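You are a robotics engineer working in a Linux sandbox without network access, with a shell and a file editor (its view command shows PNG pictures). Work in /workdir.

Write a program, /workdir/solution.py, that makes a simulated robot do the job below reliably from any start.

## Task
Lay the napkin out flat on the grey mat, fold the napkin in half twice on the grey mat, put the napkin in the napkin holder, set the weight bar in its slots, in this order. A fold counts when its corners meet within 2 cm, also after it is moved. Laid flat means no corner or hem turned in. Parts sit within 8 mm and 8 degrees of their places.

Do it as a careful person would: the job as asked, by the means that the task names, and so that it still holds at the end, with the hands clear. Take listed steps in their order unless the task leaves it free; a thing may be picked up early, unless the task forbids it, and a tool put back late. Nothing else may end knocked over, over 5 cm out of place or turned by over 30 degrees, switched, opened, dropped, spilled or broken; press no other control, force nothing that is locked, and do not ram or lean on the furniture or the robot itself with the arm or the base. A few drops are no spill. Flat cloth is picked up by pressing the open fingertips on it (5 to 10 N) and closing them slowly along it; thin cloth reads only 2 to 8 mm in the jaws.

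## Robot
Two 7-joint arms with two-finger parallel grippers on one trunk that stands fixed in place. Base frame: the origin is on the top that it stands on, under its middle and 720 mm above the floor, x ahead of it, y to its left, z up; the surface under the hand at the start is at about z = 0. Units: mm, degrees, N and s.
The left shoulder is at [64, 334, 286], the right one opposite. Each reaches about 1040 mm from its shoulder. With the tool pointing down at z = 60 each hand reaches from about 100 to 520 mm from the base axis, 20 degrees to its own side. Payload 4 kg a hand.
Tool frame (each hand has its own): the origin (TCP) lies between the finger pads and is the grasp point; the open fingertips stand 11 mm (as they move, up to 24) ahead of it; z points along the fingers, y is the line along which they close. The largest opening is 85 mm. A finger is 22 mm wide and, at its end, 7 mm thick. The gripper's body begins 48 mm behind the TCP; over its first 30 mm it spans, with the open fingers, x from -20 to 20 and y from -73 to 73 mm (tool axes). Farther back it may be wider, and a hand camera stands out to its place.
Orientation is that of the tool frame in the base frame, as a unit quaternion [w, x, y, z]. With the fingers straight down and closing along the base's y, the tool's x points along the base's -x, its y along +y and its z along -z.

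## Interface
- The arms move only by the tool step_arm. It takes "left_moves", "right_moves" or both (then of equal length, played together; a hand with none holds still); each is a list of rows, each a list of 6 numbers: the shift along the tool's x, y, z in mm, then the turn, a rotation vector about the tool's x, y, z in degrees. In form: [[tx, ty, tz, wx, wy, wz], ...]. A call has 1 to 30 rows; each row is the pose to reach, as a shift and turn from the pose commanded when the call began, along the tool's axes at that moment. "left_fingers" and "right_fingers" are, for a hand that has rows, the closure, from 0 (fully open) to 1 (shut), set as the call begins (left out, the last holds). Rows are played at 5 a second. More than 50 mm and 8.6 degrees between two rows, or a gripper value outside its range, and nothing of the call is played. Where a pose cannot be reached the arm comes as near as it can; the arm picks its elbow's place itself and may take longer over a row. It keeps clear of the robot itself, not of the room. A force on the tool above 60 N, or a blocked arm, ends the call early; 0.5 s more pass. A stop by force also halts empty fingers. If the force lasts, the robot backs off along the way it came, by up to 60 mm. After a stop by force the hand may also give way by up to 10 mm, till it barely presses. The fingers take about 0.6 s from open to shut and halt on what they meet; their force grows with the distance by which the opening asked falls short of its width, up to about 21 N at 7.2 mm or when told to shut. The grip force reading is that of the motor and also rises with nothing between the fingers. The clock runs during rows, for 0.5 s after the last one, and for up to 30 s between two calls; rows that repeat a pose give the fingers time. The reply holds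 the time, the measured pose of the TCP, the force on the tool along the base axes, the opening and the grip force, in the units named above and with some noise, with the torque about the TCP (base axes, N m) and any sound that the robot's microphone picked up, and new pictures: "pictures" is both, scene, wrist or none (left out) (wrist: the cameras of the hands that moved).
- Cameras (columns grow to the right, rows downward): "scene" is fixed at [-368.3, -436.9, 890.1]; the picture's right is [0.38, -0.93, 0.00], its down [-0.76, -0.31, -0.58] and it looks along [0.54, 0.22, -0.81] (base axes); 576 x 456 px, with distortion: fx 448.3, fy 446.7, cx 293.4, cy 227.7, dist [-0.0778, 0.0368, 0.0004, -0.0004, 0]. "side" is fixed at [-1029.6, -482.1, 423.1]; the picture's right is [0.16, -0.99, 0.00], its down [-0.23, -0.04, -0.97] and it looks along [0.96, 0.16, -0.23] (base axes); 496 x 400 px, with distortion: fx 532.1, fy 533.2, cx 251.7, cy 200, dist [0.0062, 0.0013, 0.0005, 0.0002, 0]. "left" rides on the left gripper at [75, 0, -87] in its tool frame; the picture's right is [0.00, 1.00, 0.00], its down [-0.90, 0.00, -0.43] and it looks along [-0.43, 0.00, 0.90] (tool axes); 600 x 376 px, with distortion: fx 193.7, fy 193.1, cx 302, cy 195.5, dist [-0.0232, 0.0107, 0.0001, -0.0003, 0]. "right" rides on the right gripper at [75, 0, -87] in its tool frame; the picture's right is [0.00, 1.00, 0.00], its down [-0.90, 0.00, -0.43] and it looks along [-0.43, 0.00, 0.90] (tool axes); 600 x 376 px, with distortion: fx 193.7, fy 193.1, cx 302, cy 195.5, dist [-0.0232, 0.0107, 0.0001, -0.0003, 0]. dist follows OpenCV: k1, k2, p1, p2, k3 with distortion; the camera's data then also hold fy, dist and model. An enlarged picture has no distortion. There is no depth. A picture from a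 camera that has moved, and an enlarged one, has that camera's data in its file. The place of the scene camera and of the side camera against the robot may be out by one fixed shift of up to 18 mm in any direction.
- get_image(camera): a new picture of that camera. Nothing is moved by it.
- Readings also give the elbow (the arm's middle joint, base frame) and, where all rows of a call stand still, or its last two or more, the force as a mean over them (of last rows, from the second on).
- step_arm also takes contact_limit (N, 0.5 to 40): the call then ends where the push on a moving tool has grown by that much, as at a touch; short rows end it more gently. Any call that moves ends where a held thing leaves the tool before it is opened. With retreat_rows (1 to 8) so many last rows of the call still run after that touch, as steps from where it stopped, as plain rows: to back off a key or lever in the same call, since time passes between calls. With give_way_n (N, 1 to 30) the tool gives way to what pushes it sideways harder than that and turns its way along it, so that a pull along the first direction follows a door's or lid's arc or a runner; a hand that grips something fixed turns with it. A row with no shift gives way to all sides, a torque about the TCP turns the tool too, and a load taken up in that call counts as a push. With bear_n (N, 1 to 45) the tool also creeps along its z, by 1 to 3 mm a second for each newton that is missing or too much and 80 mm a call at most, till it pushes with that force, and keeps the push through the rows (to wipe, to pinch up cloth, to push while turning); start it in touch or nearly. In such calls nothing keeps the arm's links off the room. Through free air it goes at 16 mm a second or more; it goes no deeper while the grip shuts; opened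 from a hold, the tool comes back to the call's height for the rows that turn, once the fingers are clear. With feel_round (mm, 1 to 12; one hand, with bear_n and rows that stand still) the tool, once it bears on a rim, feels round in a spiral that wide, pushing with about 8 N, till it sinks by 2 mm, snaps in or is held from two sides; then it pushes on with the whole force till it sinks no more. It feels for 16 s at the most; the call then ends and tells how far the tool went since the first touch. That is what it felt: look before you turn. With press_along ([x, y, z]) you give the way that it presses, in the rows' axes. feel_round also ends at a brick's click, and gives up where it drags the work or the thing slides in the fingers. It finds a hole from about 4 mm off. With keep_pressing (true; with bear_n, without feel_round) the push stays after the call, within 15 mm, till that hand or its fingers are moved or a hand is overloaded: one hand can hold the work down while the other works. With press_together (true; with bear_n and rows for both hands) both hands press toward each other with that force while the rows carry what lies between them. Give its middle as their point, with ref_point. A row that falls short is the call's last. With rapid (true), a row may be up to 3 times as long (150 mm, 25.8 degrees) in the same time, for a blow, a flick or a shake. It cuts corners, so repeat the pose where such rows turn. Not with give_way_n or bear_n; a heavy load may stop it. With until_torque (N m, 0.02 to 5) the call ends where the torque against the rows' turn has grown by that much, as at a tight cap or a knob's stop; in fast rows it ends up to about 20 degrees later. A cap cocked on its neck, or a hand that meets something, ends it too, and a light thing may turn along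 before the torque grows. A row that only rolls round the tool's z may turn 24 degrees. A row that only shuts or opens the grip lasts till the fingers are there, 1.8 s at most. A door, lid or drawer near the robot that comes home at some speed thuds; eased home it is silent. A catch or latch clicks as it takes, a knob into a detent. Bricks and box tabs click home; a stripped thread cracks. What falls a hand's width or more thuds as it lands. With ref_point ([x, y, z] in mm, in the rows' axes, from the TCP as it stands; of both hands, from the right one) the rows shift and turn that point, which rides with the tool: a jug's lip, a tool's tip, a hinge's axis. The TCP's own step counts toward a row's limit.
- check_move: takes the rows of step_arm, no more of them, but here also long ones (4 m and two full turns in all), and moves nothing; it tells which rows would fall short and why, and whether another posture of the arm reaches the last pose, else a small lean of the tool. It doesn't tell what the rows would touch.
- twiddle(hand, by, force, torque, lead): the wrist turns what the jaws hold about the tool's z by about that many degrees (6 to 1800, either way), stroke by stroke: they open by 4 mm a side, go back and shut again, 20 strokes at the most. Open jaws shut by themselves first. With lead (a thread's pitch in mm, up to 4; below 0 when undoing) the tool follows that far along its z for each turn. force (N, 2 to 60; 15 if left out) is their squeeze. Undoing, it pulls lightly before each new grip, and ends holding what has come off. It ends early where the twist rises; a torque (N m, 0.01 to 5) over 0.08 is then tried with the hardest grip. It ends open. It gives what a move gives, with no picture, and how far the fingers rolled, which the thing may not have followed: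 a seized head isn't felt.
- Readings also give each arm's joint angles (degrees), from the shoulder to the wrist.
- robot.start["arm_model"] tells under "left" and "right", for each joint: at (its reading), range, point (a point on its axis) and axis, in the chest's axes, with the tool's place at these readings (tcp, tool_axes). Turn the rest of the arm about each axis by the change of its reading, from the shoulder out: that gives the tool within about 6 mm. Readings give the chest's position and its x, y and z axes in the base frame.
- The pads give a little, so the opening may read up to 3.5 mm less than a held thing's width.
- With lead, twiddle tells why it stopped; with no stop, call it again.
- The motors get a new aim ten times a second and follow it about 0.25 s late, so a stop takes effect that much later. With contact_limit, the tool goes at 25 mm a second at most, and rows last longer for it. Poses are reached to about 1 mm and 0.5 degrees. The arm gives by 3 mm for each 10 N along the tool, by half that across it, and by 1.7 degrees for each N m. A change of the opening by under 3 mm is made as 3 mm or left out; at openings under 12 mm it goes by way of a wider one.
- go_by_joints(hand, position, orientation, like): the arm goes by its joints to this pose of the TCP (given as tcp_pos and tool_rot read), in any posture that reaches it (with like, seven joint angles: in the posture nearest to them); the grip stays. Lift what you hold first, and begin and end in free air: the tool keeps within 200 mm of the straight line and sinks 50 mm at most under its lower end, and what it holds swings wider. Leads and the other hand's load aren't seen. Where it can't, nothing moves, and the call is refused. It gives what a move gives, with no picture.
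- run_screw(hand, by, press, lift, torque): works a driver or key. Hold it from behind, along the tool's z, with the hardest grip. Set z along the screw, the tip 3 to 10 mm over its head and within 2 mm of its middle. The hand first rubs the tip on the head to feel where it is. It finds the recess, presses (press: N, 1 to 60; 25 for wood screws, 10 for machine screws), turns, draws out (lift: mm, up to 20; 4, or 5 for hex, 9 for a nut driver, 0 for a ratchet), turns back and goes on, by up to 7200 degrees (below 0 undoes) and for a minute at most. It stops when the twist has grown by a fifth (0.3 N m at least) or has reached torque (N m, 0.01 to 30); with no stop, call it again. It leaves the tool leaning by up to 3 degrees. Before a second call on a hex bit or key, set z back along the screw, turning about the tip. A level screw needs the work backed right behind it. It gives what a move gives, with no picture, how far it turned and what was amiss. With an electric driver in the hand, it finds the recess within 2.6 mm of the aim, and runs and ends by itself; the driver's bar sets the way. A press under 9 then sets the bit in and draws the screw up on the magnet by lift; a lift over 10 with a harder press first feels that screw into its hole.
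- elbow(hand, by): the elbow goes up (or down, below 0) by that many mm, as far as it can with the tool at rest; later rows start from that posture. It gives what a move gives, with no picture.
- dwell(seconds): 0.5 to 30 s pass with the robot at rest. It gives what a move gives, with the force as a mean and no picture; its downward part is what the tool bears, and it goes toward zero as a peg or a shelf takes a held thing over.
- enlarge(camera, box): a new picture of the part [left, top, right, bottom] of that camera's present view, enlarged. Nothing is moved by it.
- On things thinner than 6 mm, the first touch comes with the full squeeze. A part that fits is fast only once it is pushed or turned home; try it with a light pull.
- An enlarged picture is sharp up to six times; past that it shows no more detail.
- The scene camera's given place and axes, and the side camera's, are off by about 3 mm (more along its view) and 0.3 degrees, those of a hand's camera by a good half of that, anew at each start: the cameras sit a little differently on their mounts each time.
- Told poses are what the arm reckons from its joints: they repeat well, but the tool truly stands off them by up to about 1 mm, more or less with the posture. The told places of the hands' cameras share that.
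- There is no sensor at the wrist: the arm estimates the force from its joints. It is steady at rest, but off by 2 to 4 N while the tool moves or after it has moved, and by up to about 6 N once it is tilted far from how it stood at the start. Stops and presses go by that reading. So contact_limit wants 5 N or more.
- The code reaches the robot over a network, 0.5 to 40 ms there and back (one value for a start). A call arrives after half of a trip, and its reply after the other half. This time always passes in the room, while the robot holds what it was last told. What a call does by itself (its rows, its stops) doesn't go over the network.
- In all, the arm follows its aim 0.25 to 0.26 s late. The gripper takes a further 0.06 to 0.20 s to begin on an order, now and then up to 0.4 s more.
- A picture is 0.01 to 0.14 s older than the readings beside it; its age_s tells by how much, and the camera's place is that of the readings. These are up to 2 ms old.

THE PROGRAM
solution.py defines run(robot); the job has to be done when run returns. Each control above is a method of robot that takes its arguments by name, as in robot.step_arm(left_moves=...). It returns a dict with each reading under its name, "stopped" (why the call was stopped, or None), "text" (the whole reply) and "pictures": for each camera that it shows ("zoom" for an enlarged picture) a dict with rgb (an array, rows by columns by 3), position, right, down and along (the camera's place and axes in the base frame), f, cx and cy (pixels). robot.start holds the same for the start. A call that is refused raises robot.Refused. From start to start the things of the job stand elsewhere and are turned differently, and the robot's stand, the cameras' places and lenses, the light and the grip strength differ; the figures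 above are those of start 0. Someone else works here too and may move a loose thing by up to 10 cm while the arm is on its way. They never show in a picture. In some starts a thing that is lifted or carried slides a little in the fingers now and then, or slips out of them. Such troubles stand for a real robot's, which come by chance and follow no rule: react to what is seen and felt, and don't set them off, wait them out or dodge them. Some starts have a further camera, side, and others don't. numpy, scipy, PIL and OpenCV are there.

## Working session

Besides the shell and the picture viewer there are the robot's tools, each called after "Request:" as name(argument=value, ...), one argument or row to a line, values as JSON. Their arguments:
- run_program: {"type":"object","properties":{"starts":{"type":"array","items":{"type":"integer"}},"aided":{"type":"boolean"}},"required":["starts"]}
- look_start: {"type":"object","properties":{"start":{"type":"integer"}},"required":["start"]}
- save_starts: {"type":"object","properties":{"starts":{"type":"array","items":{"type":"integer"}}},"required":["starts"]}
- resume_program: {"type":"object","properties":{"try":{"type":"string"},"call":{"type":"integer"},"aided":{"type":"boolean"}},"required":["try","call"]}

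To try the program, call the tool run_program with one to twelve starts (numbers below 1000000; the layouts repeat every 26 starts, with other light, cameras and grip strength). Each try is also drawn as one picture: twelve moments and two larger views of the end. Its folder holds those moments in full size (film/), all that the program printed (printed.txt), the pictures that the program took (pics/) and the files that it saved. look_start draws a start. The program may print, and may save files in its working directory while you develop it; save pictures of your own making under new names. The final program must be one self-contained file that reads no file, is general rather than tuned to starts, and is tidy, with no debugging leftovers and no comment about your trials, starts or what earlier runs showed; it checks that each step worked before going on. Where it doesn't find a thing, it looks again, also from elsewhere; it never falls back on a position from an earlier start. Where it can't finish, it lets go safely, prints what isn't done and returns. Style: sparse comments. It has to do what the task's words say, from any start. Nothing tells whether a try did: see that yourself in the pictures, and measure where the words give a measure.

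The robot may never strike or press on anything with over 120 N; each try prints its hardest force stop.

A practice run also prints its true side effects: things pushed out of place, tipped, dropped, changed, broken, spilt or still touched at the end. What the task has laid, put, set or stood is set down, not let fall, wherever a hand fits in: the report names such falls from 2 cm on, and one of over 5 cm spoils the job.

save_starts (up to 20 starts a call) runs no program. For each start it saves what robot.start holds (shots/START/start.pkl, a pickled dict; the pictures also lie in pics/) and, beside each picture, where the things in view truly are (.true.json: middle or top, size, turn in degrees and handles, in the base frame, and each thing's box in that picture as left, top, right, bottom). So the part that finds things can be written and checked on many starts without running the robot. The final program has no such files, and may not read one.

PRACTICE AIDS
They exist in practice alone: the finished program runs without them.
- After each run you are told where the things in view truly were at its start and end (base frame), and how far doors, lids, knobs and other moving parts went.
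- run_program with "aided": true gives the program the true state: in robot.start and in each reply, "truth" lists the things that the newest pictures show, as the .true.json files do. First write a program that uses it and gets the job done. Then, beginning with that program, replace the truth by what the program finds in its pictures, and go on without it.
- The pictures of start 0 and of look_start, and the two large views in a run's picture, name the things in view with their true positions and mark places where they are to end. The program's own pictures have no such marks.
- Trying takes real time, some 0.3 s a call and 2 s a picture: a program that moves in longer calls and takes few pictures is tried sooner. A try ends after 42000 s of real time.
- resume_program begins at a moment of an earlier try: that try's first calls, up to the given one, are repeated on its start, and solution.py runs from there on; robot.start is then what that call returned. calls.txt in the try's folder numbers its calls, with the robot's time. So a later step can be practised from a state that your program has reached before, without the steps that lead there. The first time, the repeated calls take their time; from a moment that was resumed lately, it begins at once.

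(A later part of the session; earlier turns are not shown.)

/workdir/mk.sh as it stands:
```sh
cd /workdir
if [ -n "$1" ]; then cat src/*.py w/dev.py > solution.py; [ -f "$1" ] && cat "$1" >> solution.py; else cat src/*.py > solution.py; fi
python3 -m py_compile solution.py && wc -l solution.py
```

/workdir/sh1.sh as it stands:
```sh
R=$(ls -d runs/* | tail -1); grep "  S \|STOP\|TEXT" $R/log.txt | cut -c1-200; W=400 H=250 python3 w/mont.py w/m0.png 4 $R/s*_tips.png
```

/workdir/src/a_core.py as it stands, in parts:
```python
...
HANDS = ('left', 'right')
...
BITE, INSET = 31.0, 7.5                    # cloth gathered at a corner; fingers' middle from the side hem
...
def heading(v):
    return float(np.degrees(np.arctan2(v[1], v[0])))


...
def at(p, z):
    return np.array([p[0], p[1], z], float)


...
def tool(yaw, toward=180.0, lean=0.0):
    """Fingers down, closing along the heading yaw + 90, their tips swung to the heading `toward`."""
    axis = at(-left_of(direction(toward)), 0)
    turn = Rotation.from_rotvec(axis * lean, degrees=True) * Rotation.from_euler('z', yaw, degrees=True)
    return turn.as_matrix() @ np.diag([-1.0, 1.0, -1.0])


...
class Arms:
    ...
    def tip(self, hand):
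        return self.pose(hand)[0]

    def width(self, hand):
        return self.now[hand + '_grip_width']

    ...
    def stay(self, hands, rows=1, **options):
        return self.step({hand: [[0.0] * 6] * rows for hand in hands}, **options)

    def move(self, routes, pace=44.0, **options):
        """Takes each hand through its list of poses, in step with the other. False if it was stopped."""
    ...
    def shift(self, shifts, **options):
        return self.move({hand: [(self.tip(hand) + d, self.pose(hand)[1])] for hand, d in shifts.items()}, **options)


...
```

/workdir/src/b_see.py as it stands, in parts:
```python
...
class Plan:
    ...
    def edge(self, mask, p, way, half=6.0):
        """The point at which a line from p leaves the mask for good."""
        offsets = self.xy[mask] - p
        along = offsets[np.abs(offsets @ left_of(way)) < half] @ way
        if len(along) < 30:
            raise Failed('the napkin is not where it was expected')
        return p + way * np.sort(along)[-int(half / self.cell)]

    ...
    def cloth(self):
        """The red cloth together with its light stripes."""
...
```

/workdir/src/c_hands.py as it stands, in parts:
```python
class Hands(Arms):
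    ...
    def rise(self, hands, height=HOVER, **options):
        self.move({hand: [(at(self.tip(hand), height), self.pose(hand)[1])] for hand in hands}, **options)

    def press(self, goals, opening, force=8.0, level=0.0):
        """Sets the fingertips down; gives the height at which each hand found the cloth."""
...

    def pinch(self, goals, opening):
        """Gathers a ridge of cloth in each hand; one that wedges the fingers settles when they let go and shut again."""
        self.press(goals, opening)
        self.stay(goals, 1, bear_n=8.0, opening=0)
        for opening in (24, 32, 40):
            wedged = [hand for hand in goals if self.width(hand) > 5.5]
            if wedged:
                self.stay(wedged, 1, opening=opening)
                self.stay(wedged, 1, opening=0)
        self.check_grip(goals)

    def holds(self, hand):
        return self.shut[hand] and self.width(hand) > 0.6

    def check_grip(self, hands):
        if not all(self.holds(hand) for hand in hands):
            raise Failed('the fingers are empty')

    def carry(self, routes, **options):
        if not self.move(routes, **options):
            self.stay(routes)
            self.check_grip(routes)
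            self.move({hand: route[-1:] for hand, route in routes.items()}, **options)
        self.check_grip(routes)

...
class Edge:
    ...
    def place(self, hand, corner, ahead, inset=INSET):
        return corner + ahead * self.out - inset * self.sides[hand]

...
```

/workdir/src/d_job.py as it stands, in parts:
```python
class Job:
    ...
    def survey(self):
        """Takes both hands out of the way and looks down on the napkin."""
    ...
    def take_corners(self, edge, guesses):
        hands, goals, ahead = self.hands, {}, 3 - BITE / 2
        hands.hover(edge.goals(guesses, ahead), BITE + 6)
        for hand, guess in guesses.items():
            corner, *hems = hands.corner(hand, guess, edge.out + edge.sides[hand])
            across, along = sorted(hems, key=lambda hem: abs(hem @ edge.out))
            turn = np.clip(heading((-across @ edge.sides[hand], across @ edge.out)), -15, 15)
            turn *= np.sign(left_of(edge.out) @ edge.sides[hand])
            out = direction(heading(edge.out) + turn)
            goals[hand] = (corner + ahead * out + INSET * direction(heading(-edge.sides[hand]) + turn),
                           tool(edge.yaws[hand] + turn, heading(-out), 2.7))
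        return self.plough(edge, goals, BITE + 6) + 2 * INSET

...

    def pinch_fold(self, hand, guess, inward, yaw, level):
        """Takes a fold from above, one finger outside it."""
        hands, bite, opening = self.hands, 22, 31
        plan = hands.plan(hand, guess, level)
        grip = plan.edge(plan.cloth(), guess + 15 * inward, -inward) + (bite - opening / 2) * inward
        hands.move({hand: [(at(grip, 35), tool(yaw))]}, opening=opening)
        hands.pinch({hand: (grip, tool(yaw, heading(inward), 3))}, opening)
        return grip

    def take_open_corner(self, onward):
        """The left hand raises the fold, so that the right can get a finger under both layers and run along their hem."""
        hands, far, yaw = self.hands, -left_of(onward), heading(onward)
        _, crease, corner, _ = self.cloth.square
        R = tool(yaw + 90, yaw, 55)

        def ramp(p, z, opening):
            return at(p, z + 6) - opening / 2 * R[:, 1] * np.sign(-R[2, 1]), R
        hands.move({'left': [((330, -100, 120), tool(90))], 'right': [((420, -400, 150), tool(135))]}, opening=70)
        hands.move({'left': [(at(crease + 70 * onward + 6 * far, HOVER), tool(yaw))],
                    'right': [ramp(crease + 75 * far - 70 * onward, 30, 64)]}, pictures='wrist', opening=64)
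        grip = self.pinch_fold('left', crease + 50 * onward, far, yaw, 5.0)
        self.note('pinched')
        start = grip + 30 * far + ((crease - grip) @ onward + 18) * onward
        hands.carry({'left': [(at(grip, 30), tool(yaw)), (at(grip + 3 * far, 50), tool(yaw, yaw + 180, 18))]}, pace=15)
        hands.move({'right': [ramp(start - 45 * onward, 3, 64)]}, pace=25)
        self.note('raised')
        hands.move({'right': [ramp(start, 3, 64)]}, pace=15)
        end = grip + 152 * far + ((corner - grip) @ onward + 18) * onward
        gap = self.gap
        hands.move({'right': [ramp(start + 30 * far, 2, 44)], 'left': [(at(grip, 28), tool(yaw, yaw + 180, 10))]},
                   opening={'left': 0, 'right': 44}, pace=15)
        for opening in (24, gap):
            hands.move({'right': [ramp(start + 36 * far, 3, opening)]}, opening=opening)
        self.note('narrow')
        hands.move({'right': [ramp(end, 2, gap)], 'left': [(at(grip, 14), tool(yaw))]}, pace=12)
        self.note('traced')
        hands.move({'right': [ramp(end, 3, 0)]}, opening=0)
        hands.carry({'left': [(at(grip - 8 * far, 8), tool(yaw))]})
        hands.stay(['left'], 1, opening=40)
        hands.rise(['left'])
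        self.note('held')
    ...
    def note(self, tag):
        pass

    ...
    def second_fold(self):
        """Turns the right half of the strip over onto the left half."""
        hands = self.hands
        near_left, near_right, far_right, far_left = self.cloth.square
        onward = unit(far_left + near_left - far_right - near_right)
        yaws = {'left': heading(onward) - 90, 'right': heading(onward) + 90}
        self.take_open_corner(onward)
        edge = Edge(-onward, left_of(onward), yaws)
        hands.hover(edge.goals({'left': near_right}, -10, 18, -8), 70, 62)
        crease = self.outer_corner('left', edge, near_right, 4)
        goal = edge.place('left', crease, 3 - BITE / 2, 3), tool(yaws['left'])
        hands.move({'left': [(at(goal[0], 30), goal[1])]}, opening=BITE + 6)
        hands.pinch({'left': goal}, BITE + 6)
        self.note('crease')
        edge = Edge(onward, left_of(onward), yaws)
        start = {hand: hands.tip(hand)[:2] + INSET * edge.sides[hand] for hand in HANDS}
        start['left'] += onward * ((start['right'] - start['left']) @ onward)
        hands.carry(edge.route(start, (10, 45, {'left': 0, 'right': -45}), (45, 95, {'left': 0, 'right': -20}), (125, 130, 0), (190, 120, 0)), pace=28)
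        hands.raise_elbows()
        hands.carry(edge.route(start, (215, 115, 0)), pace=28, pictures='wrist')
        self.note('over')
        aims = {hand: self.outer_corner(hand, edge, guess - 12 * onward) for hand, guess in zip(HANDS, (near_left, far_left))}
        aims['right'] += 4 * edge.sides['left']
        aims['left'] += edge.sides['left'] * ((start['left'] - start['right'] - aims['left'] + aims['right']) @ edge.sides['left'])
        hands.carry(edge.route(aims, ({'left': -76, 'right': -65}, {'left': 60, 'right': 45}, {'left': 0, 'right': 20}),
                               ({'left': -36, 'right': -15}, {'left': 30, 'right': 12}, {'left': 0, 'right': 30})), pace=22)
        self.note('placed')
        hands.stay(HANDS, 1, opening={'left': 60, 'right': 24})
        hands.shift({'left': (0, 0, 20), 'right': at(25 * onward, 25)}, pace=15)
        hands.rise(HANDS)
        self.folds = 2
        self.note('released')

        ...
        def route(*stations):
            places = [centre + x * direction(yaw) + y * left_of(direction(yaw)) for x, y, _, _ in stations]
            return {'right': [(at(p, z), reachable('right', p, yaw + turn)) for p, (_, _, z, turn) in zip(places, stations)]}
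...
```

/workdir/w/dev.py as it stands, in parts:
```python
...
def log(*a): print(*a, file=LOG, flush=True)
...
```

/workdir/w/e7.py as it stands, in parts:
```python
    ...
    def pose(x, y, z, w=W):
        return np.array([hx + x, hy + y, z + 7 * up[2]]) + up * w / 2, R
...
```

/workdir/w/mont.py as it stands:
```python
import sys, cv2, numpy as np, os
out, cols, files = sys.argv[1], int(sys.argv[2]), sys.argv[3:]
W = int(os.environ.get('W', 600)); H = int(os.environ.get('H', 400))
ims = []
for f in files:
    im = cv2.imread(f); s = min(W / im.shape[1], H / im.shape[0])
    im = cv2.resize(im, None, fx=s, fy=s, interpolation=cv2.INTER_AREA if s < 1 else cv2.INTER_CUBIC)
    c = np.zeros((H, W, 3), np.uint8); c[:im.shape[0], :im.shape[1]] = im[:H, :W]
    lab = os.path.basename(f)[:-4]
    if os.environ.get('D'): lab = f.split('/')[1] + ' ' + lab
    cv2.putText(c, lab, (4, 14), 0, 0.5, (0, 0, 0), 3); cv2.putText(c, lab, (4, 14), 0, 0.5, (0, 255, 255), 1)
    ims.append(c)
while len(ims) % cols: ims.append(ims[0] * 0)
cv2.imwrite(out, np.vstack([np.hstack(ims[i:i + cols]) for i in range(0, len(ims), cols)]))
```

```bash
cd /workdir && python3 - <<'E'
import re
s=open('src/d_job.py').read()
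old=s[s.index("    def pinch_fold("):s.index("    def take_open_corner(")]
new='''    def pinch_fold(self, hand, guess, inward, yaw, level):
        """Takes a fold from above. The inner finger stands still, so that the layers stay as they lie."""
        hands, bite, opening = self.hands, 22, 31
        plan = hands.plan(hand, guess, level)
        post = plan.edge(plan.cloth(), guess + 15 * inward, -inward) + bite * inward
        R = tool(yaw, heading(inward), self.tilt)
        hands.move({hand: [(at(post - opening / 2 * inward, 35), tool(yaw))]}, opening=opening)
        hands.press({hand: (post - opening / 2 * inward, R)}, opening)
        for opening in (24, 17, 10, 0):
            hands.move({hand: [(at(post - (opening / 2 + self.slip) * inward, hands.tip(hand)[2]), R)]}, opening=opening, bear_n=8.0)
        hands.check_grip([hand])
        return hands.tip(hand)[:2]

'''
s=s.replace(old,new)
s=s.replace("        gap = self.gap\n","        gap = 14\n").replace("heading(-out), 2.7))","heading(-out), 2))")
open('src/d_job.py','w').write(s)
E
cat > w/e9.py <<'E'
def run(robot):
    job = Job(robot); job.folds = 1; job.tilt, job.slip = 3, 0
    job.survey()
    try: job.second_fold()
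    except Failed as e: log('  S FAILED', e); return
    job.survey()
E
sh mk.sh w/e9.py
```

```text
1061 solution.py
```

Request:
resume_program(
  try="133_start8",
  call=63,
  aided=true,
)

```text
start 8: the program crashed; ended at 194 s after 54 calls; force stops 0; side effects: none; picture: runs/134_start8/film.png
truly, at the start (base frame, mm): napkin middle [208.0, -118.0, 11.0], its own corners [[108.0, 52.0, 1.0], [57.0, -217.0, 1.0], [187.0, -249.0, 6.0], [298.0, 14.0, 1.0]], 52% lying open; grey mat top [182.0, -180.0, 0.0], turned -90.0 degrees; napkin holder top [100.0, -580.0, 4.0], turned -90.0 degrees; weight bar middle [275.0, -477.0, 17.0], turned -91.0 degrees; napkin holder middle [100.0, -580.0, 21.0], turned -90.0 degrees
truly, at the end (base frame, mm): napkin middle [309.0, -6.0, 4.0], its own corners [[394.0, 82.0, 1.0], [386.0, 96.0, 3.0], [379.0, 104.0, 1.0], [402.0, 73.0, 1.0]], 27% lying open; grey mat top [182.0, -180.0, 0.0], turned -90.0 degrees; napkin holder top [100.0, -580.0, 4.0], turned -90.0 degrees; weight bar middle [275.0, -477.0, 17.0], turned -91.0 degrees; plate rack leaflet middle [404.0, 120.0, -172.0], turned -90.0 degrees
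Traceback (most recent call last):
  File "solution.py", line 1061, in run
    job.survey()
    ~~~~~~~~~~^^
  File "solution.py", line 939, in survey
    c = _survey(self, *a, **k)
  File "solution.py", line 536, in survey
    hands.move({hand: [(at(hands.tip(hand), max(hands.tip(hand)[2], 130)), hands.pose(hand)[1])] for hand in HANDS}, opening=OPENING)
    ~~~~~~~~~~^^^^^^^^^^^^^^^^^^^^^^^^^^^^^^^^^^^^^^^^^^^^^^^^^^^^^^^^^^^^^^^^^^^^^^^^^^^^^^^^^^^^^^^^^^^^^^^^^^^^^^^^^^^^^^^^^^^^^^^
  File "solution.py", line 147, in move
    raise Failed('an arm could not reach its place')
<run_path>.Failed: an arm could not reach its place
```

```bash
cd /workdir && sh sh1.sh; R=$(ls -d runs/* | tail -1); grep "pinch_fold\|TRUE" $R/log.txt | cut -c1-200
```

```text
  S pinched  c1-tip [108,61,-57] c2-c1 [-12,-9,-2] c1-c0 [15,-375,3] c3-c0 [7,-5,-1] c1-left [163,-40,4] w 1.5 63.9
  S raised   c1-tip [128,12,-29] c2-c1 [-19,-12,-5] c1-c0 [13,-376,5] c3-c0 [8,-8,-1] c1-left [156,-49,-37] w 1.5 63.9
  S narrow   c1-tip [93,-20,-8] c2-c1 [-20,-11,-1] c1-c0 [14,-376,4] c3-c0 [8,-9,-1] c1-left [161,-47,-23] w 1.5 14.1
  S traced   c1-tip [6,-18,17] c2-c1 [-19,-17,-3] c1-c0 [12,-362,29] c3-c0 [8,-9,-1] c1-left [158,-32,18] w 1.5 14.1
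  S held     c1-tip [9,-20,15] c2-c1 [-24,-11,7] c1-c0 [15,-368,22] c3-c0 [8,-9,-1] c1-left [170,-38,-51] w 39.6 2.1
  S crease   c1-tip [8,-20,15] c2-c1 [-23,-12,7] c1-c0 [18,-366,22] c3-c0 [8,-10,-1] c1-left [175,-2,23] w 2.1 2.1
  S over     c1-tip [8,0,26] c2-c1 [-24,3,11] c1-c0 [13,-131,140] c3-c0 [8,-10,-1] c1-left [175,3,27] w 2.1 2.1
  S placed   c1-tip [7,13,23] c2-c1 [-23,6,8] c1-c0 [5,-5,34] c3-c0 [9,-9,0] c1-left [173,45,5] w 2.1 2.1
  S released c1-tip [-6,8,-72] c2-c1 [-7,8,-2] c1-c0 [-8,14,2] c3-c0 [8,-9,0] c1-left [160,64,-72] w 60.0 24.0
    TEXT left hand out of reach, approached as far as the arm can: row 1 (row 1: the arm would meet the other arm; short by 23.0 mm and 0.0 degrees)
   TRUE folds 1 open 0.51 top 16.0 mid [320.0, -103.0, 2.0] d03 8 d12 5 spread 377.1 [[403,90,2],[415,-285,4],[410,-287,3],[410,87,1]]
pinch_fold:2     t142.4 r280 l[235,-247,36] F[2,-1,0] w31.2 r[307,-348,62] F[0,2,-1] w63.9 | [[403,90,2],[415,-285,4],[410,-287,3],[410,87,1]] 0.51 16.0
pinch_fold:1     t145.5 r289 l[236,-248,0] F[-2,-1,7] w24.3 r[307,-348,62] F[0,2,-1] w63.9 | [[403,90,2],[414,-286,4],[407,-289,4],[410,87,1]] 0.52 16.0
pinch_fold:1     t146.8 r296 l[245,-248,1] F[0,-2,7] w15.9 r[307,-348,62] F[0,2,-1] w63.9 | [[403,90,2],[415,-286,4],[409,-289,4],[410,87,1]] 0.5 26.0
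pinch_fold:1     t148.0 r303 l[246,-247,1] F[1,-2,7] w9.9 r[307,-348,62] F[0,2,-1] w63.9 | [[402,90,2],[415,-286,4],[408,-291,3],[410,86,1]] 0.5 27.0
pinch_fold:1     t149.2 r309 l[252,-247,1] F[1,-2,8] w1.5 r[307,-348,62] F[0,2,-1] w63.9 | [[400,88,2],[415,-287,5],[403,-296,3],[407,83,1]] 0.5 26.0
```

```bash
cd /workdir && grep -n "go_by_joints" runs/133_start4/calls.txt | tail -2; python3 - <<'E'
s=open('src/d_job.py').read()
old=s[s.index("    def pinch_fold("):s.index("    def take_open_corner(")]
new='''    def pinch_fold(self, hand, guess, inward, yaw, level):
        """Takes a fold from above, one finger outside it."""
        hands, bite, opening = self.hands, 22, 31
        plan = hands.plan(hand, guess, level)
        grip = plan.edge(plan.cloth(), guess + 15 * inward, -inward) + (bite - opening / 2) * inward
        hands.move({hand: [(at(grip, 35), tool(yaw))]}, opening=opening)
        hands.pinch({hand: (grip, tool(yaw, heading(inward), 3))}, opening)
        return grip

'''
s=s.replace(old,new)
old=s[s.index("        goal = edge.place('left', crease, 3 - BITE / 2, 3)"):s.index("        self.note('crease')")]
new='''        hands.gather('left', edge.place('left', crease, -BITE, 3), edge.out, tool(yaws['left']), BITE + 6)
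'''
s=s.replace(old,new)
s=s.replace('''        hands.shift({'left': (0, 0, 20), 'right': at(25 * onward, 25)}, pace=15)
        hands.rise(HANDS)
''','''        hands.shift({'left': (0, 0, 20), 'right': at(25 * onward, 25)}, pace=15)
        hands.shift({'left': (0, 0, 80), 'right': (60, 0, 80)})
''')
open('src/d_job.py','w').write(s)
s=open('src/c_hands.py').read()
s=s.replace('''    def holds(self, hand):''','''    def gather(self, hand, post, out, R, opening):
        """Pinches with one finger standing still at the post, so that the cloth behind it is not dragged."""
        self.move({hand: [(at(post + opening / 2 * out, 30), R)]}, opening=opening)
        self.press({hand: (post + opening / 2 * out, R)}, opening)
        for opening in np.linspace(opening, 0, 5)[1:]:
            self.move({hand: [(at(post + opening / 2 * out, self.tip(hand)[2]), R)]}, opening=opening, bear_n=8.0)
        self.check_grip([hand])

    def holds(self, hand):''')
open('src/c_hands.py','w').write(s)
E
cat > w/e9.py <<'E'
def run(robot):
    job = Job(robot); job.folds = 1
    job.survey()
    try: job.second_fold()
    except Failed as e: log('  S FAILED', e); return
    job.survey()
E
sh mk.sh w/e9.py
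```

```text
63:63 126.2 s go_by_joints
64:64 128.8 s go_by_joints
1063 solution.py
```

Request:
resume_program(
  try="133_start3",
  call=75,
  aided=true,
)

```text
start 3: the program ran to its end; ended at 210 s after 51 calls; force stops 0; side effects: none; picture: runs/135_start3/film.png
truly, at the start (base frame, mm): napkin middle [221.0, -142.0, 11.0], its own corners [[81.0, -4.0, 1.0], [103.0, -277.0, 1.0], [221.0, -274.0, 2.0], [278.0, 8.0, 2.0]], 53% lying open; napkin holder top [100.0, -580.0, 4.0], turned -90.0 degrees; weight bar middle [293.0, -529.0, 17.0], turned -82.0 degrees
truly, at the end (base frame, mm): napkin middle [325.0, -22.0, 5.0], its own corners [[406.0, 81.0, 1.0], [266.0, -97.0, 29.0], [422.0, 83.0, 7.0], [420.0, 53.0, 1.0]], 28% lying open; grey mat top [182.0, -180.0, 0.0], turned -90.0 degrees; napkin holder top [100.0, -580.0, 4.0], turned -90.0 degrees; weight bar middle [293.0, -529.0, 17.0], turned -82.0 degrees; plate rack leaflet middle [404.0, 120.0, -172.0], turned -90.0 degrees
```

```bash
cd /workdir && sh sh1.sh; R=$(ls -d runs/* | tail -1); grep "gather\|TRUE" $R/log.txt | cut -c1-200;  W=400 H=250 python3 w/mont.py w/m0.png 4 $R/s*_tips.png $R/s*survey.png
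```

```text
  S pinched  c1-tip [87,58,-61] c2-c1 [12,-6,-2] c1-c0 [-7,-377,1] c3-c0 [7,-19,-1] c1-left [152,-43,2] w 2.4 64.4
  S raised   c1-tip [123,14,-32] c2-c1 [4,-11,-1] c1-c0 [-7,-375,-1] c3-c0 [10,-22,-2] c1-left [152,-45,-40] w 1.6 64.4
  S narrow   c1-tip [87,-16,-12] c2-c1 [3,-11,-1] c1-c0 [-7,-375,-1] c3-c0 [10,-22,-2] c1-left [153,-43,-27] w 1.6 14.4
  S traced   c1-tip [0,-25,-13] c2-c1 [12,0,22] c1-c0 [-7,-375,-2] c3-c0 [10,-22,-2] c1-left [153,-43,-13] w 1.6 14.4
  S held     c1-tip [1,-21,-8] c2-c1 [11,0,23] c1-c0 [-7,-376,-2] c3-c0 [10,-22,-2] c1-left [161,-45,-74] w 39.6 1.6
  S crease   c1-tip [3,-20,-8] c2-c1 [9,-2,23] c1-c0 [-2,-374,-3] c3-c0 [13,-23,-3] c1-left [171,-27,-1] w 2.0 1.6
  S over     c1-tip [-142,-108,-115] c2-c1 [154,108,141] c1-c0 [-149,-247,-3] c3-c0 [13,-23,-3] c1-left [26,-106,-113] w 2.0 1.6
  S placed   c1-tip [-143,-157,18] c2-c1 [155,170,6] c1-c0 [-139,-183,27] c3-c0 [16,-25,-2] c1-left [25,-146,0] w 2.0 1.6
    TEXT left hand out of reach, approached as far as the arm can: row 2 (row 2: the arm would meet the other arm; short by 21.0 mm and 0.0 degrees)
  S FAILED an arm could not reach its place
   TRUE folds 1 open 0.5 top 17.0 mid [335.0, -107.0, 3.0] d03 19 d12 18 spread 375.5 [[410,84,3],[412,-290,6],[429,-291,1],[417,66,1]]
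gather:2         t186.7 r438 l[234,-286,30] F[1,0,-1] w36.8 r[402,-276,9] F[1,-2,3] w1.6 | [[410,79,3],[403,-297,1],[414,-298,24],[420,57,1]] 0.52 24.0
gather:1         t189.7 r453 l[234,-284,1] F[0,0,9] w28.4 r[402,-276,9] F[1,-2,3] w1.6 | [[410,79,3],[405,-296,1],[414,-298,24],[420,56,1]] 0.51 24.0
gather:1         t190.9 r458 l[234,-278,1] F[1,-1,8] w18.4 r[402,-276,9] F[1,-2,3] w1.6 | [[409,79,3],[405,-296,1],[414,-297,24],[420,56,1]] 0.51 24.0
gather:1         t192.2 r465 l[234,-273,1] F[2,-2,8] w9.6 r[402,-276,9] F[1,-2,3] w1.6 | [[407,78,4],[405,-296,1],[414,-298,24],[420,55,1]] 0.51 24.0
gather:1         t192.9 r469 l[234,-269,2] F[0,-3,8] w2.0 r[402,-276,9] F[1,-2,3] w1.6 | [[407,78,4],[405,-296,1],[414,-298,24],[420,55,1]] 0.5 24.0
```

View /workdir/w/m0.png

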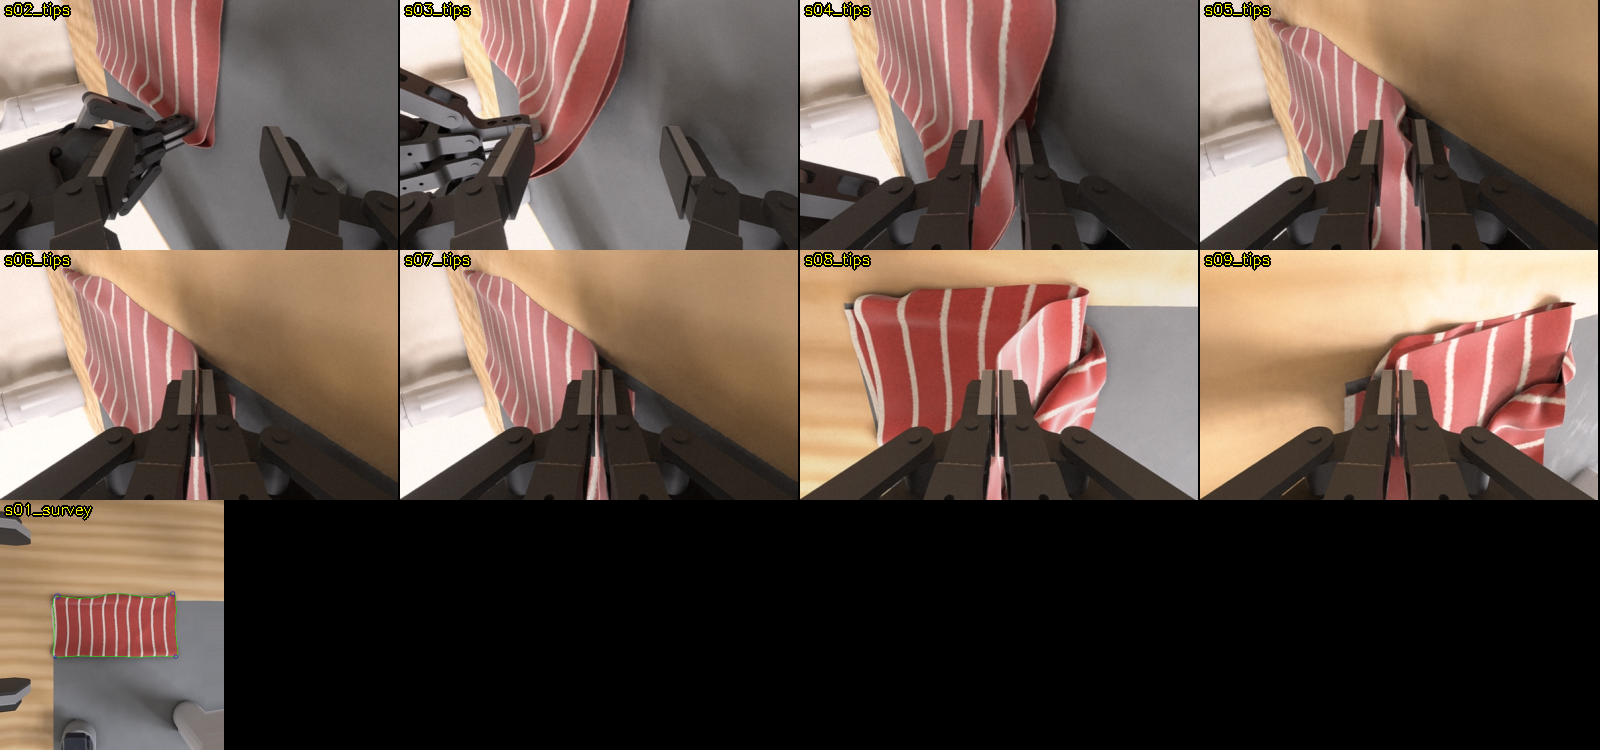

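```bash
cd /workdir && python3 - <<'E'
s=open('src/d_job.py').read()
s=s.replace("((crease - grip) @ onward + 18) * onward","((crease - grip) @ onward + 24) * onward").replace("((corner - grip) @ onward + 18) * onward","((corner - grip) @ onward + self.depth) * onward")
s=s.replace("ramp(start + 30 * far, 2, 44)","ramp(start + 30 * far + (self.depth - 24) * onward, 2, 44)").replace("ramp(start + 36 * far, 3, opening)","ramp(start + 36 * far + (self.depth - 24) * onward, 3, opening)")
s=s.replace('''        hands.stay(HANDS, 1, opening={'left': 60, 'right': 24})
        hands.shift({'left': (0, 0, 20), 'right': at(25 * onward, 25)}, pace=15)
        hands.shift({'left': (0, 0, 80), 'right': (60, 0, 80)})
''','''        hands.stay(HANDS, 1, opening={'left': 50, 'right': 24})
        hands.shift({'left': (0, 0, 20), 'right': at(25 * onward, 25)}, pace=15)
        hands.shift({'left': (0, 0, 60), 'right': (60, 0, 80)})
''')
open('src/d_job.py','w').write(s)
E
sed -i 's/job.folds = 1/job.folds = 1; job.depth = 31/' w/e9.py; sh mk.sh w/e9.py; grep -A12 "S placed" runs/135_start3/log.txt | cut -c1-150
```

```text
1063 solution.py
  S placed   c1-tip [-143,-157,18] c2-c1 [155,170,6] c1-c0 [-139,-183,27] c3-c0 [16,-25,-2] c1-left [25,-146,0] w 2.0 1.6
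second_fold:1    t205.8 r543 l[242,45,30] F[-1,0,-2] w60.0 r[410,56,12] F[1,-1,1] w23.6 | [[406,82,1],[266,-97,29],[419,72,30],[421,55,1]] 0.28 35.0
second_fold:3    t208.6 r550 l[242,45,51] F[1,0,-2] w60.0 r[410,81,37] F[1,0,2] w23.6 | [[406,81,1],[266,-97,29],[422,83,7],[420,53,1]] 0.28 35.0
second_fold:3    t210.2 r551 l[242,45,83] F[0,1,-2] w60.0 r[450,80,90] F[1,-1,2] w23.6 | [[406,81,1],[266,-97,29],[422,83,7],[420,53,1]] 0.28 35.0
    TEXT left hand out of reach, approached as far as the arm can: row 2 (row 2: the arm would meet the other arm; short by 21.0 mm and 0.0 degrees)
  S FAILED an arm could not reach its place
```

Request:
resume_program(
  try="133_start3",
  call=75,
  aided=true,
)

```text
start 3: the program ran to its end; ended at 194 s after 43 calls; force stops 0; side effects: nh napkin is still touched; picture: runs/136_start3/film.png
truly, at the start (base frame, mm): napkin middle [221.0, -142.0, 11.0], its own corners [[81.0, -4.0, 1.0], [103.0, -277.0, 1.0], [221.0, -274.0, 2.0], [278.0, 8.0, 2.0]], 53% lying open; napkin holder top [100.0, -580.0, 4.0], turned -90.0 degrees; weight bar middle [293.0, -529.0, 17.0], turned -82.0 degrees
truly, at the end (base frame, mm): napkin middle [331.0, -110.0, 10.0], its own corners [[407.0, 78.0, 4.0], [417.0, -253.0, 76.0], [408.0, -265.0, 93.0], [418.0, 56.0, 1.0]], 49% lying open; grey mat top [182.0, -180.0, 0.0], turned -90.0 degrees; napkin holder top [100.0, -580.0, 4.0], turned -90.0 degrees; weight bar middle [293.0, -529.0, 17.0], turned -82.0 degrees; napkin holder middle [100.0, -580.0, 21.0], turned -90.0 degrees; fittings case leaflet middle [404.0, -480.0, -172.0], turned -90.0 degrees
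```

```bash
cd /workdir && sh sh1.sh; R=$(ls -d runs/* | tail -1); grep "second_fold\|TRUE" $R/log.txt | cut -c1-200;  W=400 H=250 python3 w/mont.py w/m0.png 4 $R/s*_tips.png $R/s*survey.png
```

```text
  S pinched  c1-tip [84,57,-59] c2-c1 [13,-6,-2] c1-c0 [-5,-375,0] c3-c0 [10,-19,-2] c1-left [151,-43,1] w 2.0 64.4
  S raised   c1-tip [124,8,-34] c2-c1 [1,-11,-1] c1-c0 [-2,-375,-1] c3-c0 [11,-20,-2] c1-left [153,-47,-41] w 1.6 64.4
  S narrow   c1-tip [91,-28,-14] c2-c1 [2,-11,0] c1-c0 [0,-373,-2] c3-c0 [11,-20,-2] c1-left [157,-43,-28] w 1.6 14.4
  S traced   c1-tip [15,-18,8] c2-c1 [-5,-16,8] c1-c0 [10,-355,19] c3-c0 [11,-20,-2] c1-left [167,-25,8] w 1.6 14.4
  S held     c1-tip [15,-16,11] c2-c1 [-6,-16,11] c1-c0 [10,-357,17] c3-c0 [11,-21,-2] c1-left [175,-26,-55] w 39.6 2.0
  S crease   c1-tip [15,-16,11] c2-c1 [-7,-16,12] c1-c0 [10,-357,16] c3-c0 [11,-22,-3] c1-left [176,-10,18] w 8.8 2.0
second_fold:13   t193.0 r182 l[239,-239,53] F[0,-1,-2] w0.0 r[402,-241,61] F[2,-1,2] w2.0 | [[407,78,4],[417,-253,76],[408,-265,93],[418,56,1]] 0.49 93.0 STOP  4 (left hand): the held thing left the t
  S FAILED the fingers are empty
   TRUE folds 1 open 0.5 top 17.0 mid [335.0, -107.0, 3.0] d03 19 d12 18 spread 375.5 [[410,84,3],[412,-290,6],[429,-291,1],[417,66,1]]
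second_fold:13   t193.0 r182 l[239,-239,53] F[0,-1,-2] w0.0 r[402,-241,61] F[2,-1,2] w2.0 | [[407,78,4],[417,-253,76],[408,-265,93],[418,56,1]] 0.49 93.0 STOP  4 (left hand): the held thing left the t
second_fold:1    t193.7 r186 l[240,-239,53] F[0,-1,-2] w0.0 r[402,-241,61] F[2,-1,2] w2.0 | [[407,78,4],[417,-253,76],[408,-265,93],[418,56,1]] 0.49 93.0
```

View /workdir/w/m0.png

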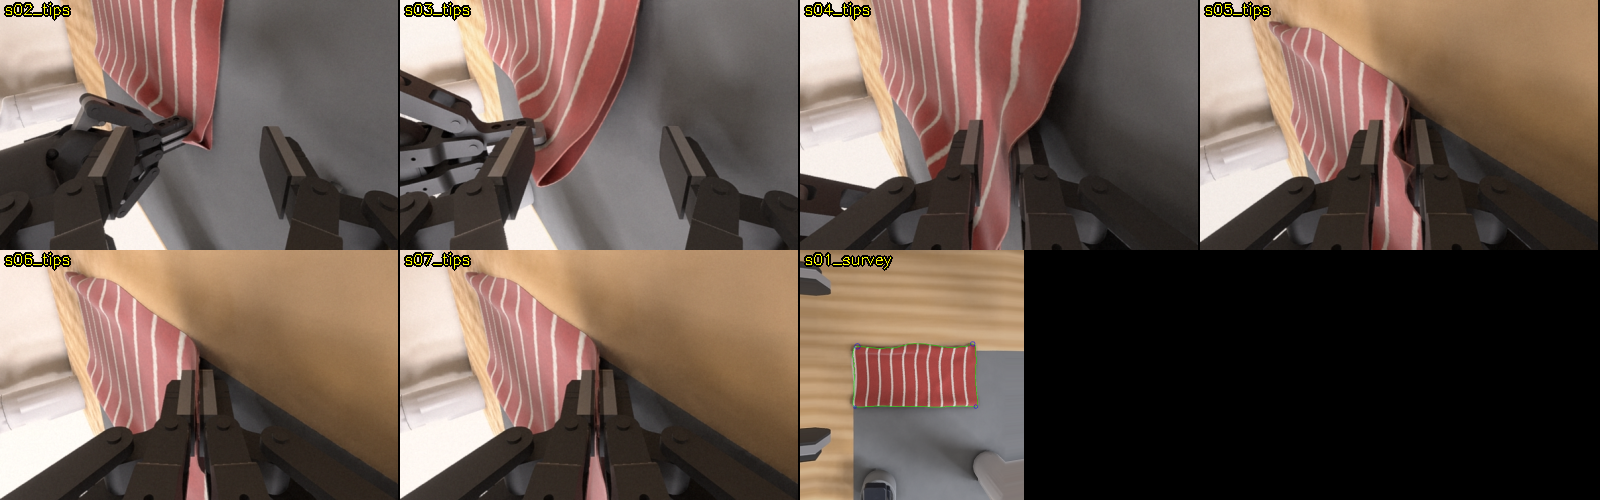

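```bash
cd /workdir && python3 - <<'E'
s=open('src/c_hands.py').read()
old=s[s.index("    def pinch(self"):s.index("    def holds(self")]
new='''    def pinch(self, goals, opening):
        """Gathers a ridge of cloth in each hand."""
        self.press(goals, opening)
        self.stay(goals, 1, bear_n=8.0, opening=0)
        self.settle(goals)

    def gather(self, hand, post, out, R, opening):
        """Pinches with one finger standing still at the post, so that the cloth behind it is not dragged."""
        self.move({hand: [(at(post + opening / 2 * out, 30), R)]}, opening=opening)
        self.press({hand: (post + opening / 2 * out, R)}, opening)
        for opening in np.linspace(opening, 0, 5)[1:]:
            self.move({hand: [(at(post + opening / 2 * out, self.tip(hand)[2]), R)]}, opening=opening, bear_n=8.0)
        self.settle([hand])

    def settle(self, hands):
        """A ridge that wedges the fingers settles when they let go and shut again."""
        for opening in (24, 32, 40):
            wedged = [hand for hand in hands if self.width(hand) > 5.5]
            if wedged:
                self.stay(wedged, 1, opening=opening)
                self.stay(wedged, 1, opening=0)
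        self.check_grip(hands)

'''
s=s.replace(old,new)
open('src/c_hands.py','w').write(s)
s=open('src/d_job.py').read()
s=s.replace("self.depth - 24","7").replace("self.depth","31")
s=s.replace('''        hands.shift({'left': (0, 0, 60), 'right': (60, 0, 80)})
''','''        hands.move({'right': [(hands.tip('right') + (40, 0, 60), hands.pose('right')[1]), ((470, -200, 170), tool(135))]})
''')
open('src/d_job.py','w').write(s)
E
sh mk.sh w/e9.py
```

```text
1067 solution.py
```

Request:
resume_program(
  try="133_start3",
  call=75,
  aided=true,
)

```text
start 3: the program ran to its end; ended at 218 s after 57 calls; force stops 0; side effects: none; picture: runs/137_start3/film.png
truly, at the start (base frame, mm): napkin middle [221.0, -142.0, 11.0], its own corners [[81.0, -4.0, 1.0], [103.0, -277.0, 1.0], [221.0, -274.0, 2.0], [278.0, 8.0, 2.0]], 53% lying open; napkin holder top [100.0, -580.0, 4.0], turned -90.0 degrees; weight bar middle [293.0, -529.0, 17.0], turned -82.0 degrees
truly, at the end (base frame, mm): napkin middle [334.0, -8.0, 5.0], its own corners [[403.0, 91.0, 1.0], [402.0, 84.0, 8.0], [407.0, 100.0, 10.0], [432.0, 76.0, 1.0]], 27% lying open; grey mat top [182.0, -180.0, 0.0], turned -90.0 degrees; napkin holder top [100.0, -580.0, 4.0], turned -90.0 degrees; weight bar middle [293.0, -529.0, 17.0], turned -82.0 degrees; napkin holder middle [100.0, -580.0, 21.0], turned -90.0 degrees
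```

```bash
cd /workdir && sh sh1.sh; R=$(ls -d runs/* | tail -1); grep "second_fold\|settle\|TRUE" $R/log.txt | cut -c1-200;  W=400 H=250 python3 w/mont.py w/m0.png 4 $(ls $R/s*_tips.png | tail -3) $(ls $R/s*survey.png | tail -1)
```

```text
  S pinched  c1-tip [81,55,-59] c2-c1 [14,-5,-2] c1-c0 [-8,-377,0] c3-c0 [10,-18,-2] c1-left [148,-43,2] w 2.0 64.4
  S raised   c1-tip [110,3,-32] c2-c1 [14,-6,-2] c1-c0 [-18,-378,0] c3-c0 [11,-18,-2] c1-left [138,-52,-40] w 2.0 64.4
  S narrow   c1-tip [74,-34,-12] c2-c1 [15,-6,-2] c1-c0 [-18,-377,0] c3-c0 [11,-18,-2] c1-left [140,-49,-25] w 2.0 14.4
  S traced   c1-tip [-9,-29,13] c2-c1 [12,-9,4] c1-c0 [-15,-363,24] c3-c0 [11,-18,-2] c1-left [143,-34,13] w 2.0 14.4
  S held     c1-tip [-9,-26,17] c2-c1 [10,-9,7] c1-c0 [-16,-365,23] c3-c0 [11,-18,-2] c1-left [150,-37,-50] w 40.0 2.0
  S crease   c1-tip [-9,-26,17] c2-c1 [10,-9,8] c1-c0 [-15,-364,23] c3-c0 [12,-18,-2] c1-left [163,-20,24] w 2.0 2.0
  S over     c1-tip [-10,-1,32] c2-c1 [8,1,10] c1-c0 [-18,-125,144] c3-c0 [12,-18,-2] c1-left [161,1,32] w 1.6 2.0
  S placed   c1-tip [-9,16,28] c2-c1 [7,5,8] c1-c0 [-2,-17,38] c3-c0 [29,-16,0] c1-left [163,33,9] w 1.6 2.0
  S released c1-tip [-70,284,-164] c2-c1 [5,16,2] c1-c0 [-1,-7,7] c3-c0 [29,-15,0] c1-left [164,43,-42] w 50.4 24.0
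   TRUE folds 1 open 0.5 top 17.0 mid [335.0, -107.0, 3.0] d03 19 d12 18 spread 375.5 [[410,84,3],[412,-290,6],[429,-291,1],[417,66,1]]
second_fold:13   t195.1 r190 l[228,-71,114] F[0,-1,-1] w1.6 r[401,-72,119] F[0,-1,1] w2.0 | [[407,76,3],[391,-73,151],[399,-72,161],[419,58,1]] 0.31 161.0
second_fold:1    t195.8 r195 l[228,-50,115] F[1,1,-1] w1.6 r[399,-48,115] F[1,1,1] w2.0 | [[407,76,3],[390,-49,147],[397,-48,157],[419,58,1]] 0.29 157.0
second_fold:8    t201.6 r224 l[238,41,31] F[1,2,-3] w1.6 r[410,59,11] F[-1,-1,2] w2.0 | [[403,91,1],[401,75,39],[408,80,47],[432,75,1]] 0.27 47.0
second_fold:1    t203.4 r234 l[238,41,30] F[1,2,-3] w50.4 r[410,58,11] F[-2,-1,2] w24.0 | [[402,91,1],[397,78,24],[395,87,35],[433,76,1]] 0.27 35.0
second_fold:3    t205.2 r240 l[238,41,51] F[0,1,-4] w50.4 r[409,84,36] F[-1,-2,0] w24.0 | [[403,91,1],[402,84,8],[407,100,10],[432,76,1]] 0.27 35.0
second_fold:9    t207.7 r242 l[238,41,50] F[0,1,-4] w50.4 r[471,-200,171] F[0,-2,2] w24.0 | [[403,91,1],[402,84,8],[407,100,10],[432,76,1]] 0.27 35.0
   TRUE folds 2 open 0.27 top 35.0 mid [334.0, -8.0, 5.0] d03 33 d12 17 spread 35.8 [[403,91,1],[402,84,8],[407,100,10],[432,76,1]]
```

View /workdir/w/m0.png

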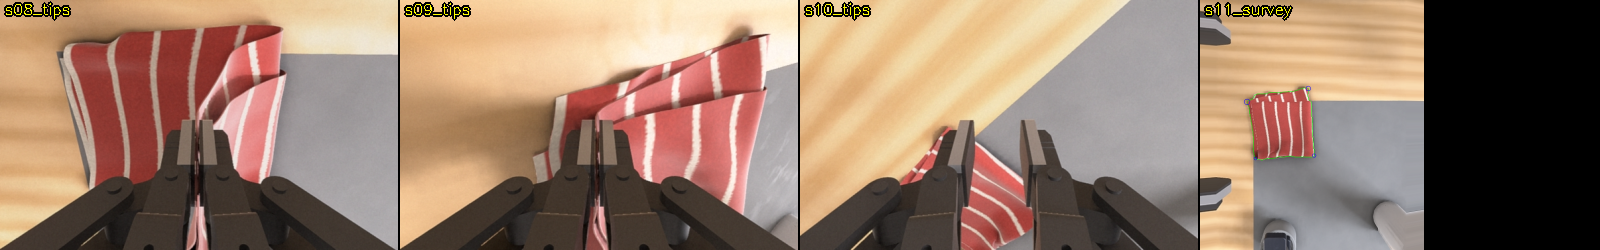

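```bash
cd /workdir && python3 - <<'E'
s=open('src/d_job.py').read()
old=s[s.index("        hands.carry(edge.route(aims, ({'left': -76"):s.index("        self.note('placed')")]
new='''        for station in self.landing:
            hands.carry(edge.route(aims, station), pace=22)
'''
s=s.replace(old,new)
open('src/d_job.py','w').write(s)
E
cat > w/e9.py <<'E'
def LR(*v): return tuple({'left': a, 'right': b} for a, b in v)
def run(robot):
    job = Job(robot); job.folds = 1
    job.landing = [LR((-100, -100), (90, 80), (0, 10)), LR((-76, -75), (60, 45), (0, 20)), LR((-55, -50), (42, 25), (0, 30)), LR((-36, -28), (30, 12), (0, 30))]
    job.survey()
    try: job.second_fold()
    except Failed as e: log('  S FAILED', e); return
    job.survey()
E
sh mk.sh w/e9.py
```

```text
1069 solution.py
```

Request:
resume_program(
  try="133_start4",
  call=64,
  aided=true,
)

```text
start 4: the program ran to its end; ended at 177 s after 45 calls; force stops 0; side effects: nh napkin is still touched; picture: runs/138_start4/film.png
truly, at the start (base frame, mm): napkin middle [215.0, -120.0, 10.0], its own corners [[74.0, 35.0, 1.0], [73.0, -244.0, 1.0], [212.0, -250.0, 13.0], [299.0, 17.0, 2.0]], 57% lying open; grey mat top [182.0, -180.0, 0.0], turned -90.0 degrees; napkin holder top [100.0, -580.0, 4.0], turned -90.0 degrees; weight bar middle [283.0, -641.0, 17.0], turned 79.0 degrees; napkin holder middle [100.0, -580.0, 21.0], turned -90.0 degrees
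truly, at the end (base frame, mm): napkin middle [314.0, -118.0, 2.0], its own corners [[399.0, 68.0, 4.0], [401.0, -291.0, 26.0], [397.0, -296.0, 31.0], [404.0, 68.0, 2.0]], 50% lying open; grey mat top [182.0, -180.0, 0.0], turned -90.0 degrees; napkin holder top [100.0, -580.0, 4.0], turned -90.0 degrees; weight bar middle [283.0, -641.0, 17.0], turned 79.0 degrees; fittings case leaflet middle [404.0, -480.0, -172.0], turned -90.0 degrees; napkin holder middle [100.0, -580.0, 21.0], turned -90.0 degrees
```

```bash
cd /workdir && sh sh1.sh; R=$(ls -d runs/* | tail -1); grep "second_fold\|settle\|TRUE" $R/log.txt | cut -c1-200;  W=400 H=250 python3 w/mont.py w/m0.png 4 $(ls $R/s*_tips.png | tail -3) $(ls $R/s*survey.png | tail -1)
```

```text
  S pinched  c1-tip [92,57,-61] c2-c1 [5,1,-1] c1-c0 [0,-375,-3] c3-c0 [7,1,-3] c1-left [162,-39,1] w 2.0 64.4
  S raised   c1-tip [127,8,-34] c2-c1 [5,1,0] c1-c0 [-7,-376,-4] c3-c0 [6,1,-3] c1-left [155,-47,-42] w 2.0 64.4
  S narrow   c1-tip [92,-30,-13] c2-c1 [6,2,-1] c1-c0 [-6,-375,-3] c3-c0 [6,1,-3] c1-left [158,-46,-27] w 2.0 14.4
  S traced   c1-tip [12,-28,12] c2-c1 [-3,-6,4] c1-c0 [0,-360,21] c3-c0 [6,1,-3] c1-left [165,-29,12] w 2.0 14.4
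  S held     c1-tip [12,-25,17] c2-c1 [-3,-5,5] c1-c0 [0,-361,21] c3-c0 [6,1,-3] c1-left [172,-30,-49] w 40.0 2.0
  S FAILED the fingers are empty
   TRUE folds 1 open 0.52 top 16.0 mid [321.0, -112.0, 2.0] d03 8 d12 8 spread 376.0 [[400,77,5],[410,-297,3],[417,-294,1],[407,79,2]]
settle:1         t171.1 r411 l[221,-275,2] F[-1,0,0] w23.6 r[389,-266,9] F[0,1,0] w2.0 | [[399,68,4],[401,-291,26],[397,-296,31],[404,68,2]] 0.5 31.0
settle:1         t172.2 r418 l[221,-275,2] F[-1,0,2] w8.0 r[389,-266,9] F[0,1,0] w2.0 | [[399,68,4],[401,-291,26],[397,-296,31],[404,68,2]] 0.49 31.0
settle:1         t173.2 r423 l[221,-275,1] F[-1,0,1] w32.0 r[389,-266,9] F[0,1,0] w2.0 | [[399,68,4],[401,-291,26],[397,-296,31],[404,68,2]] 0.5 31.0
settle:1         t174.5 r431 l[222,-275,2] F[-1,0,1] w7.6 r[389,-266,9] F[0,1,0] w2.0 | [[399,68,4],[401,-291,26],[397,-296,31],[404,68,2]] 0.5 31.0
settle:1         t175.6 r437 l[221,-275,2] F[0,0,0] w39.6 r[389,-266,9] F[0,1,0] w2.0 | [[399,68,4],[401,-291,26],[397,-296,31],[404,68,2]] 0.5 31.0
settle:1         t176.9 r443 l[221,-275,2] F[0,0,-1] w0.0 r[389,-266,9] F[1,1,0] w2.0 | [[399,68,4],[401,-291,26],[397,-296,31],[404,68,2]] 0.5 31.0
```

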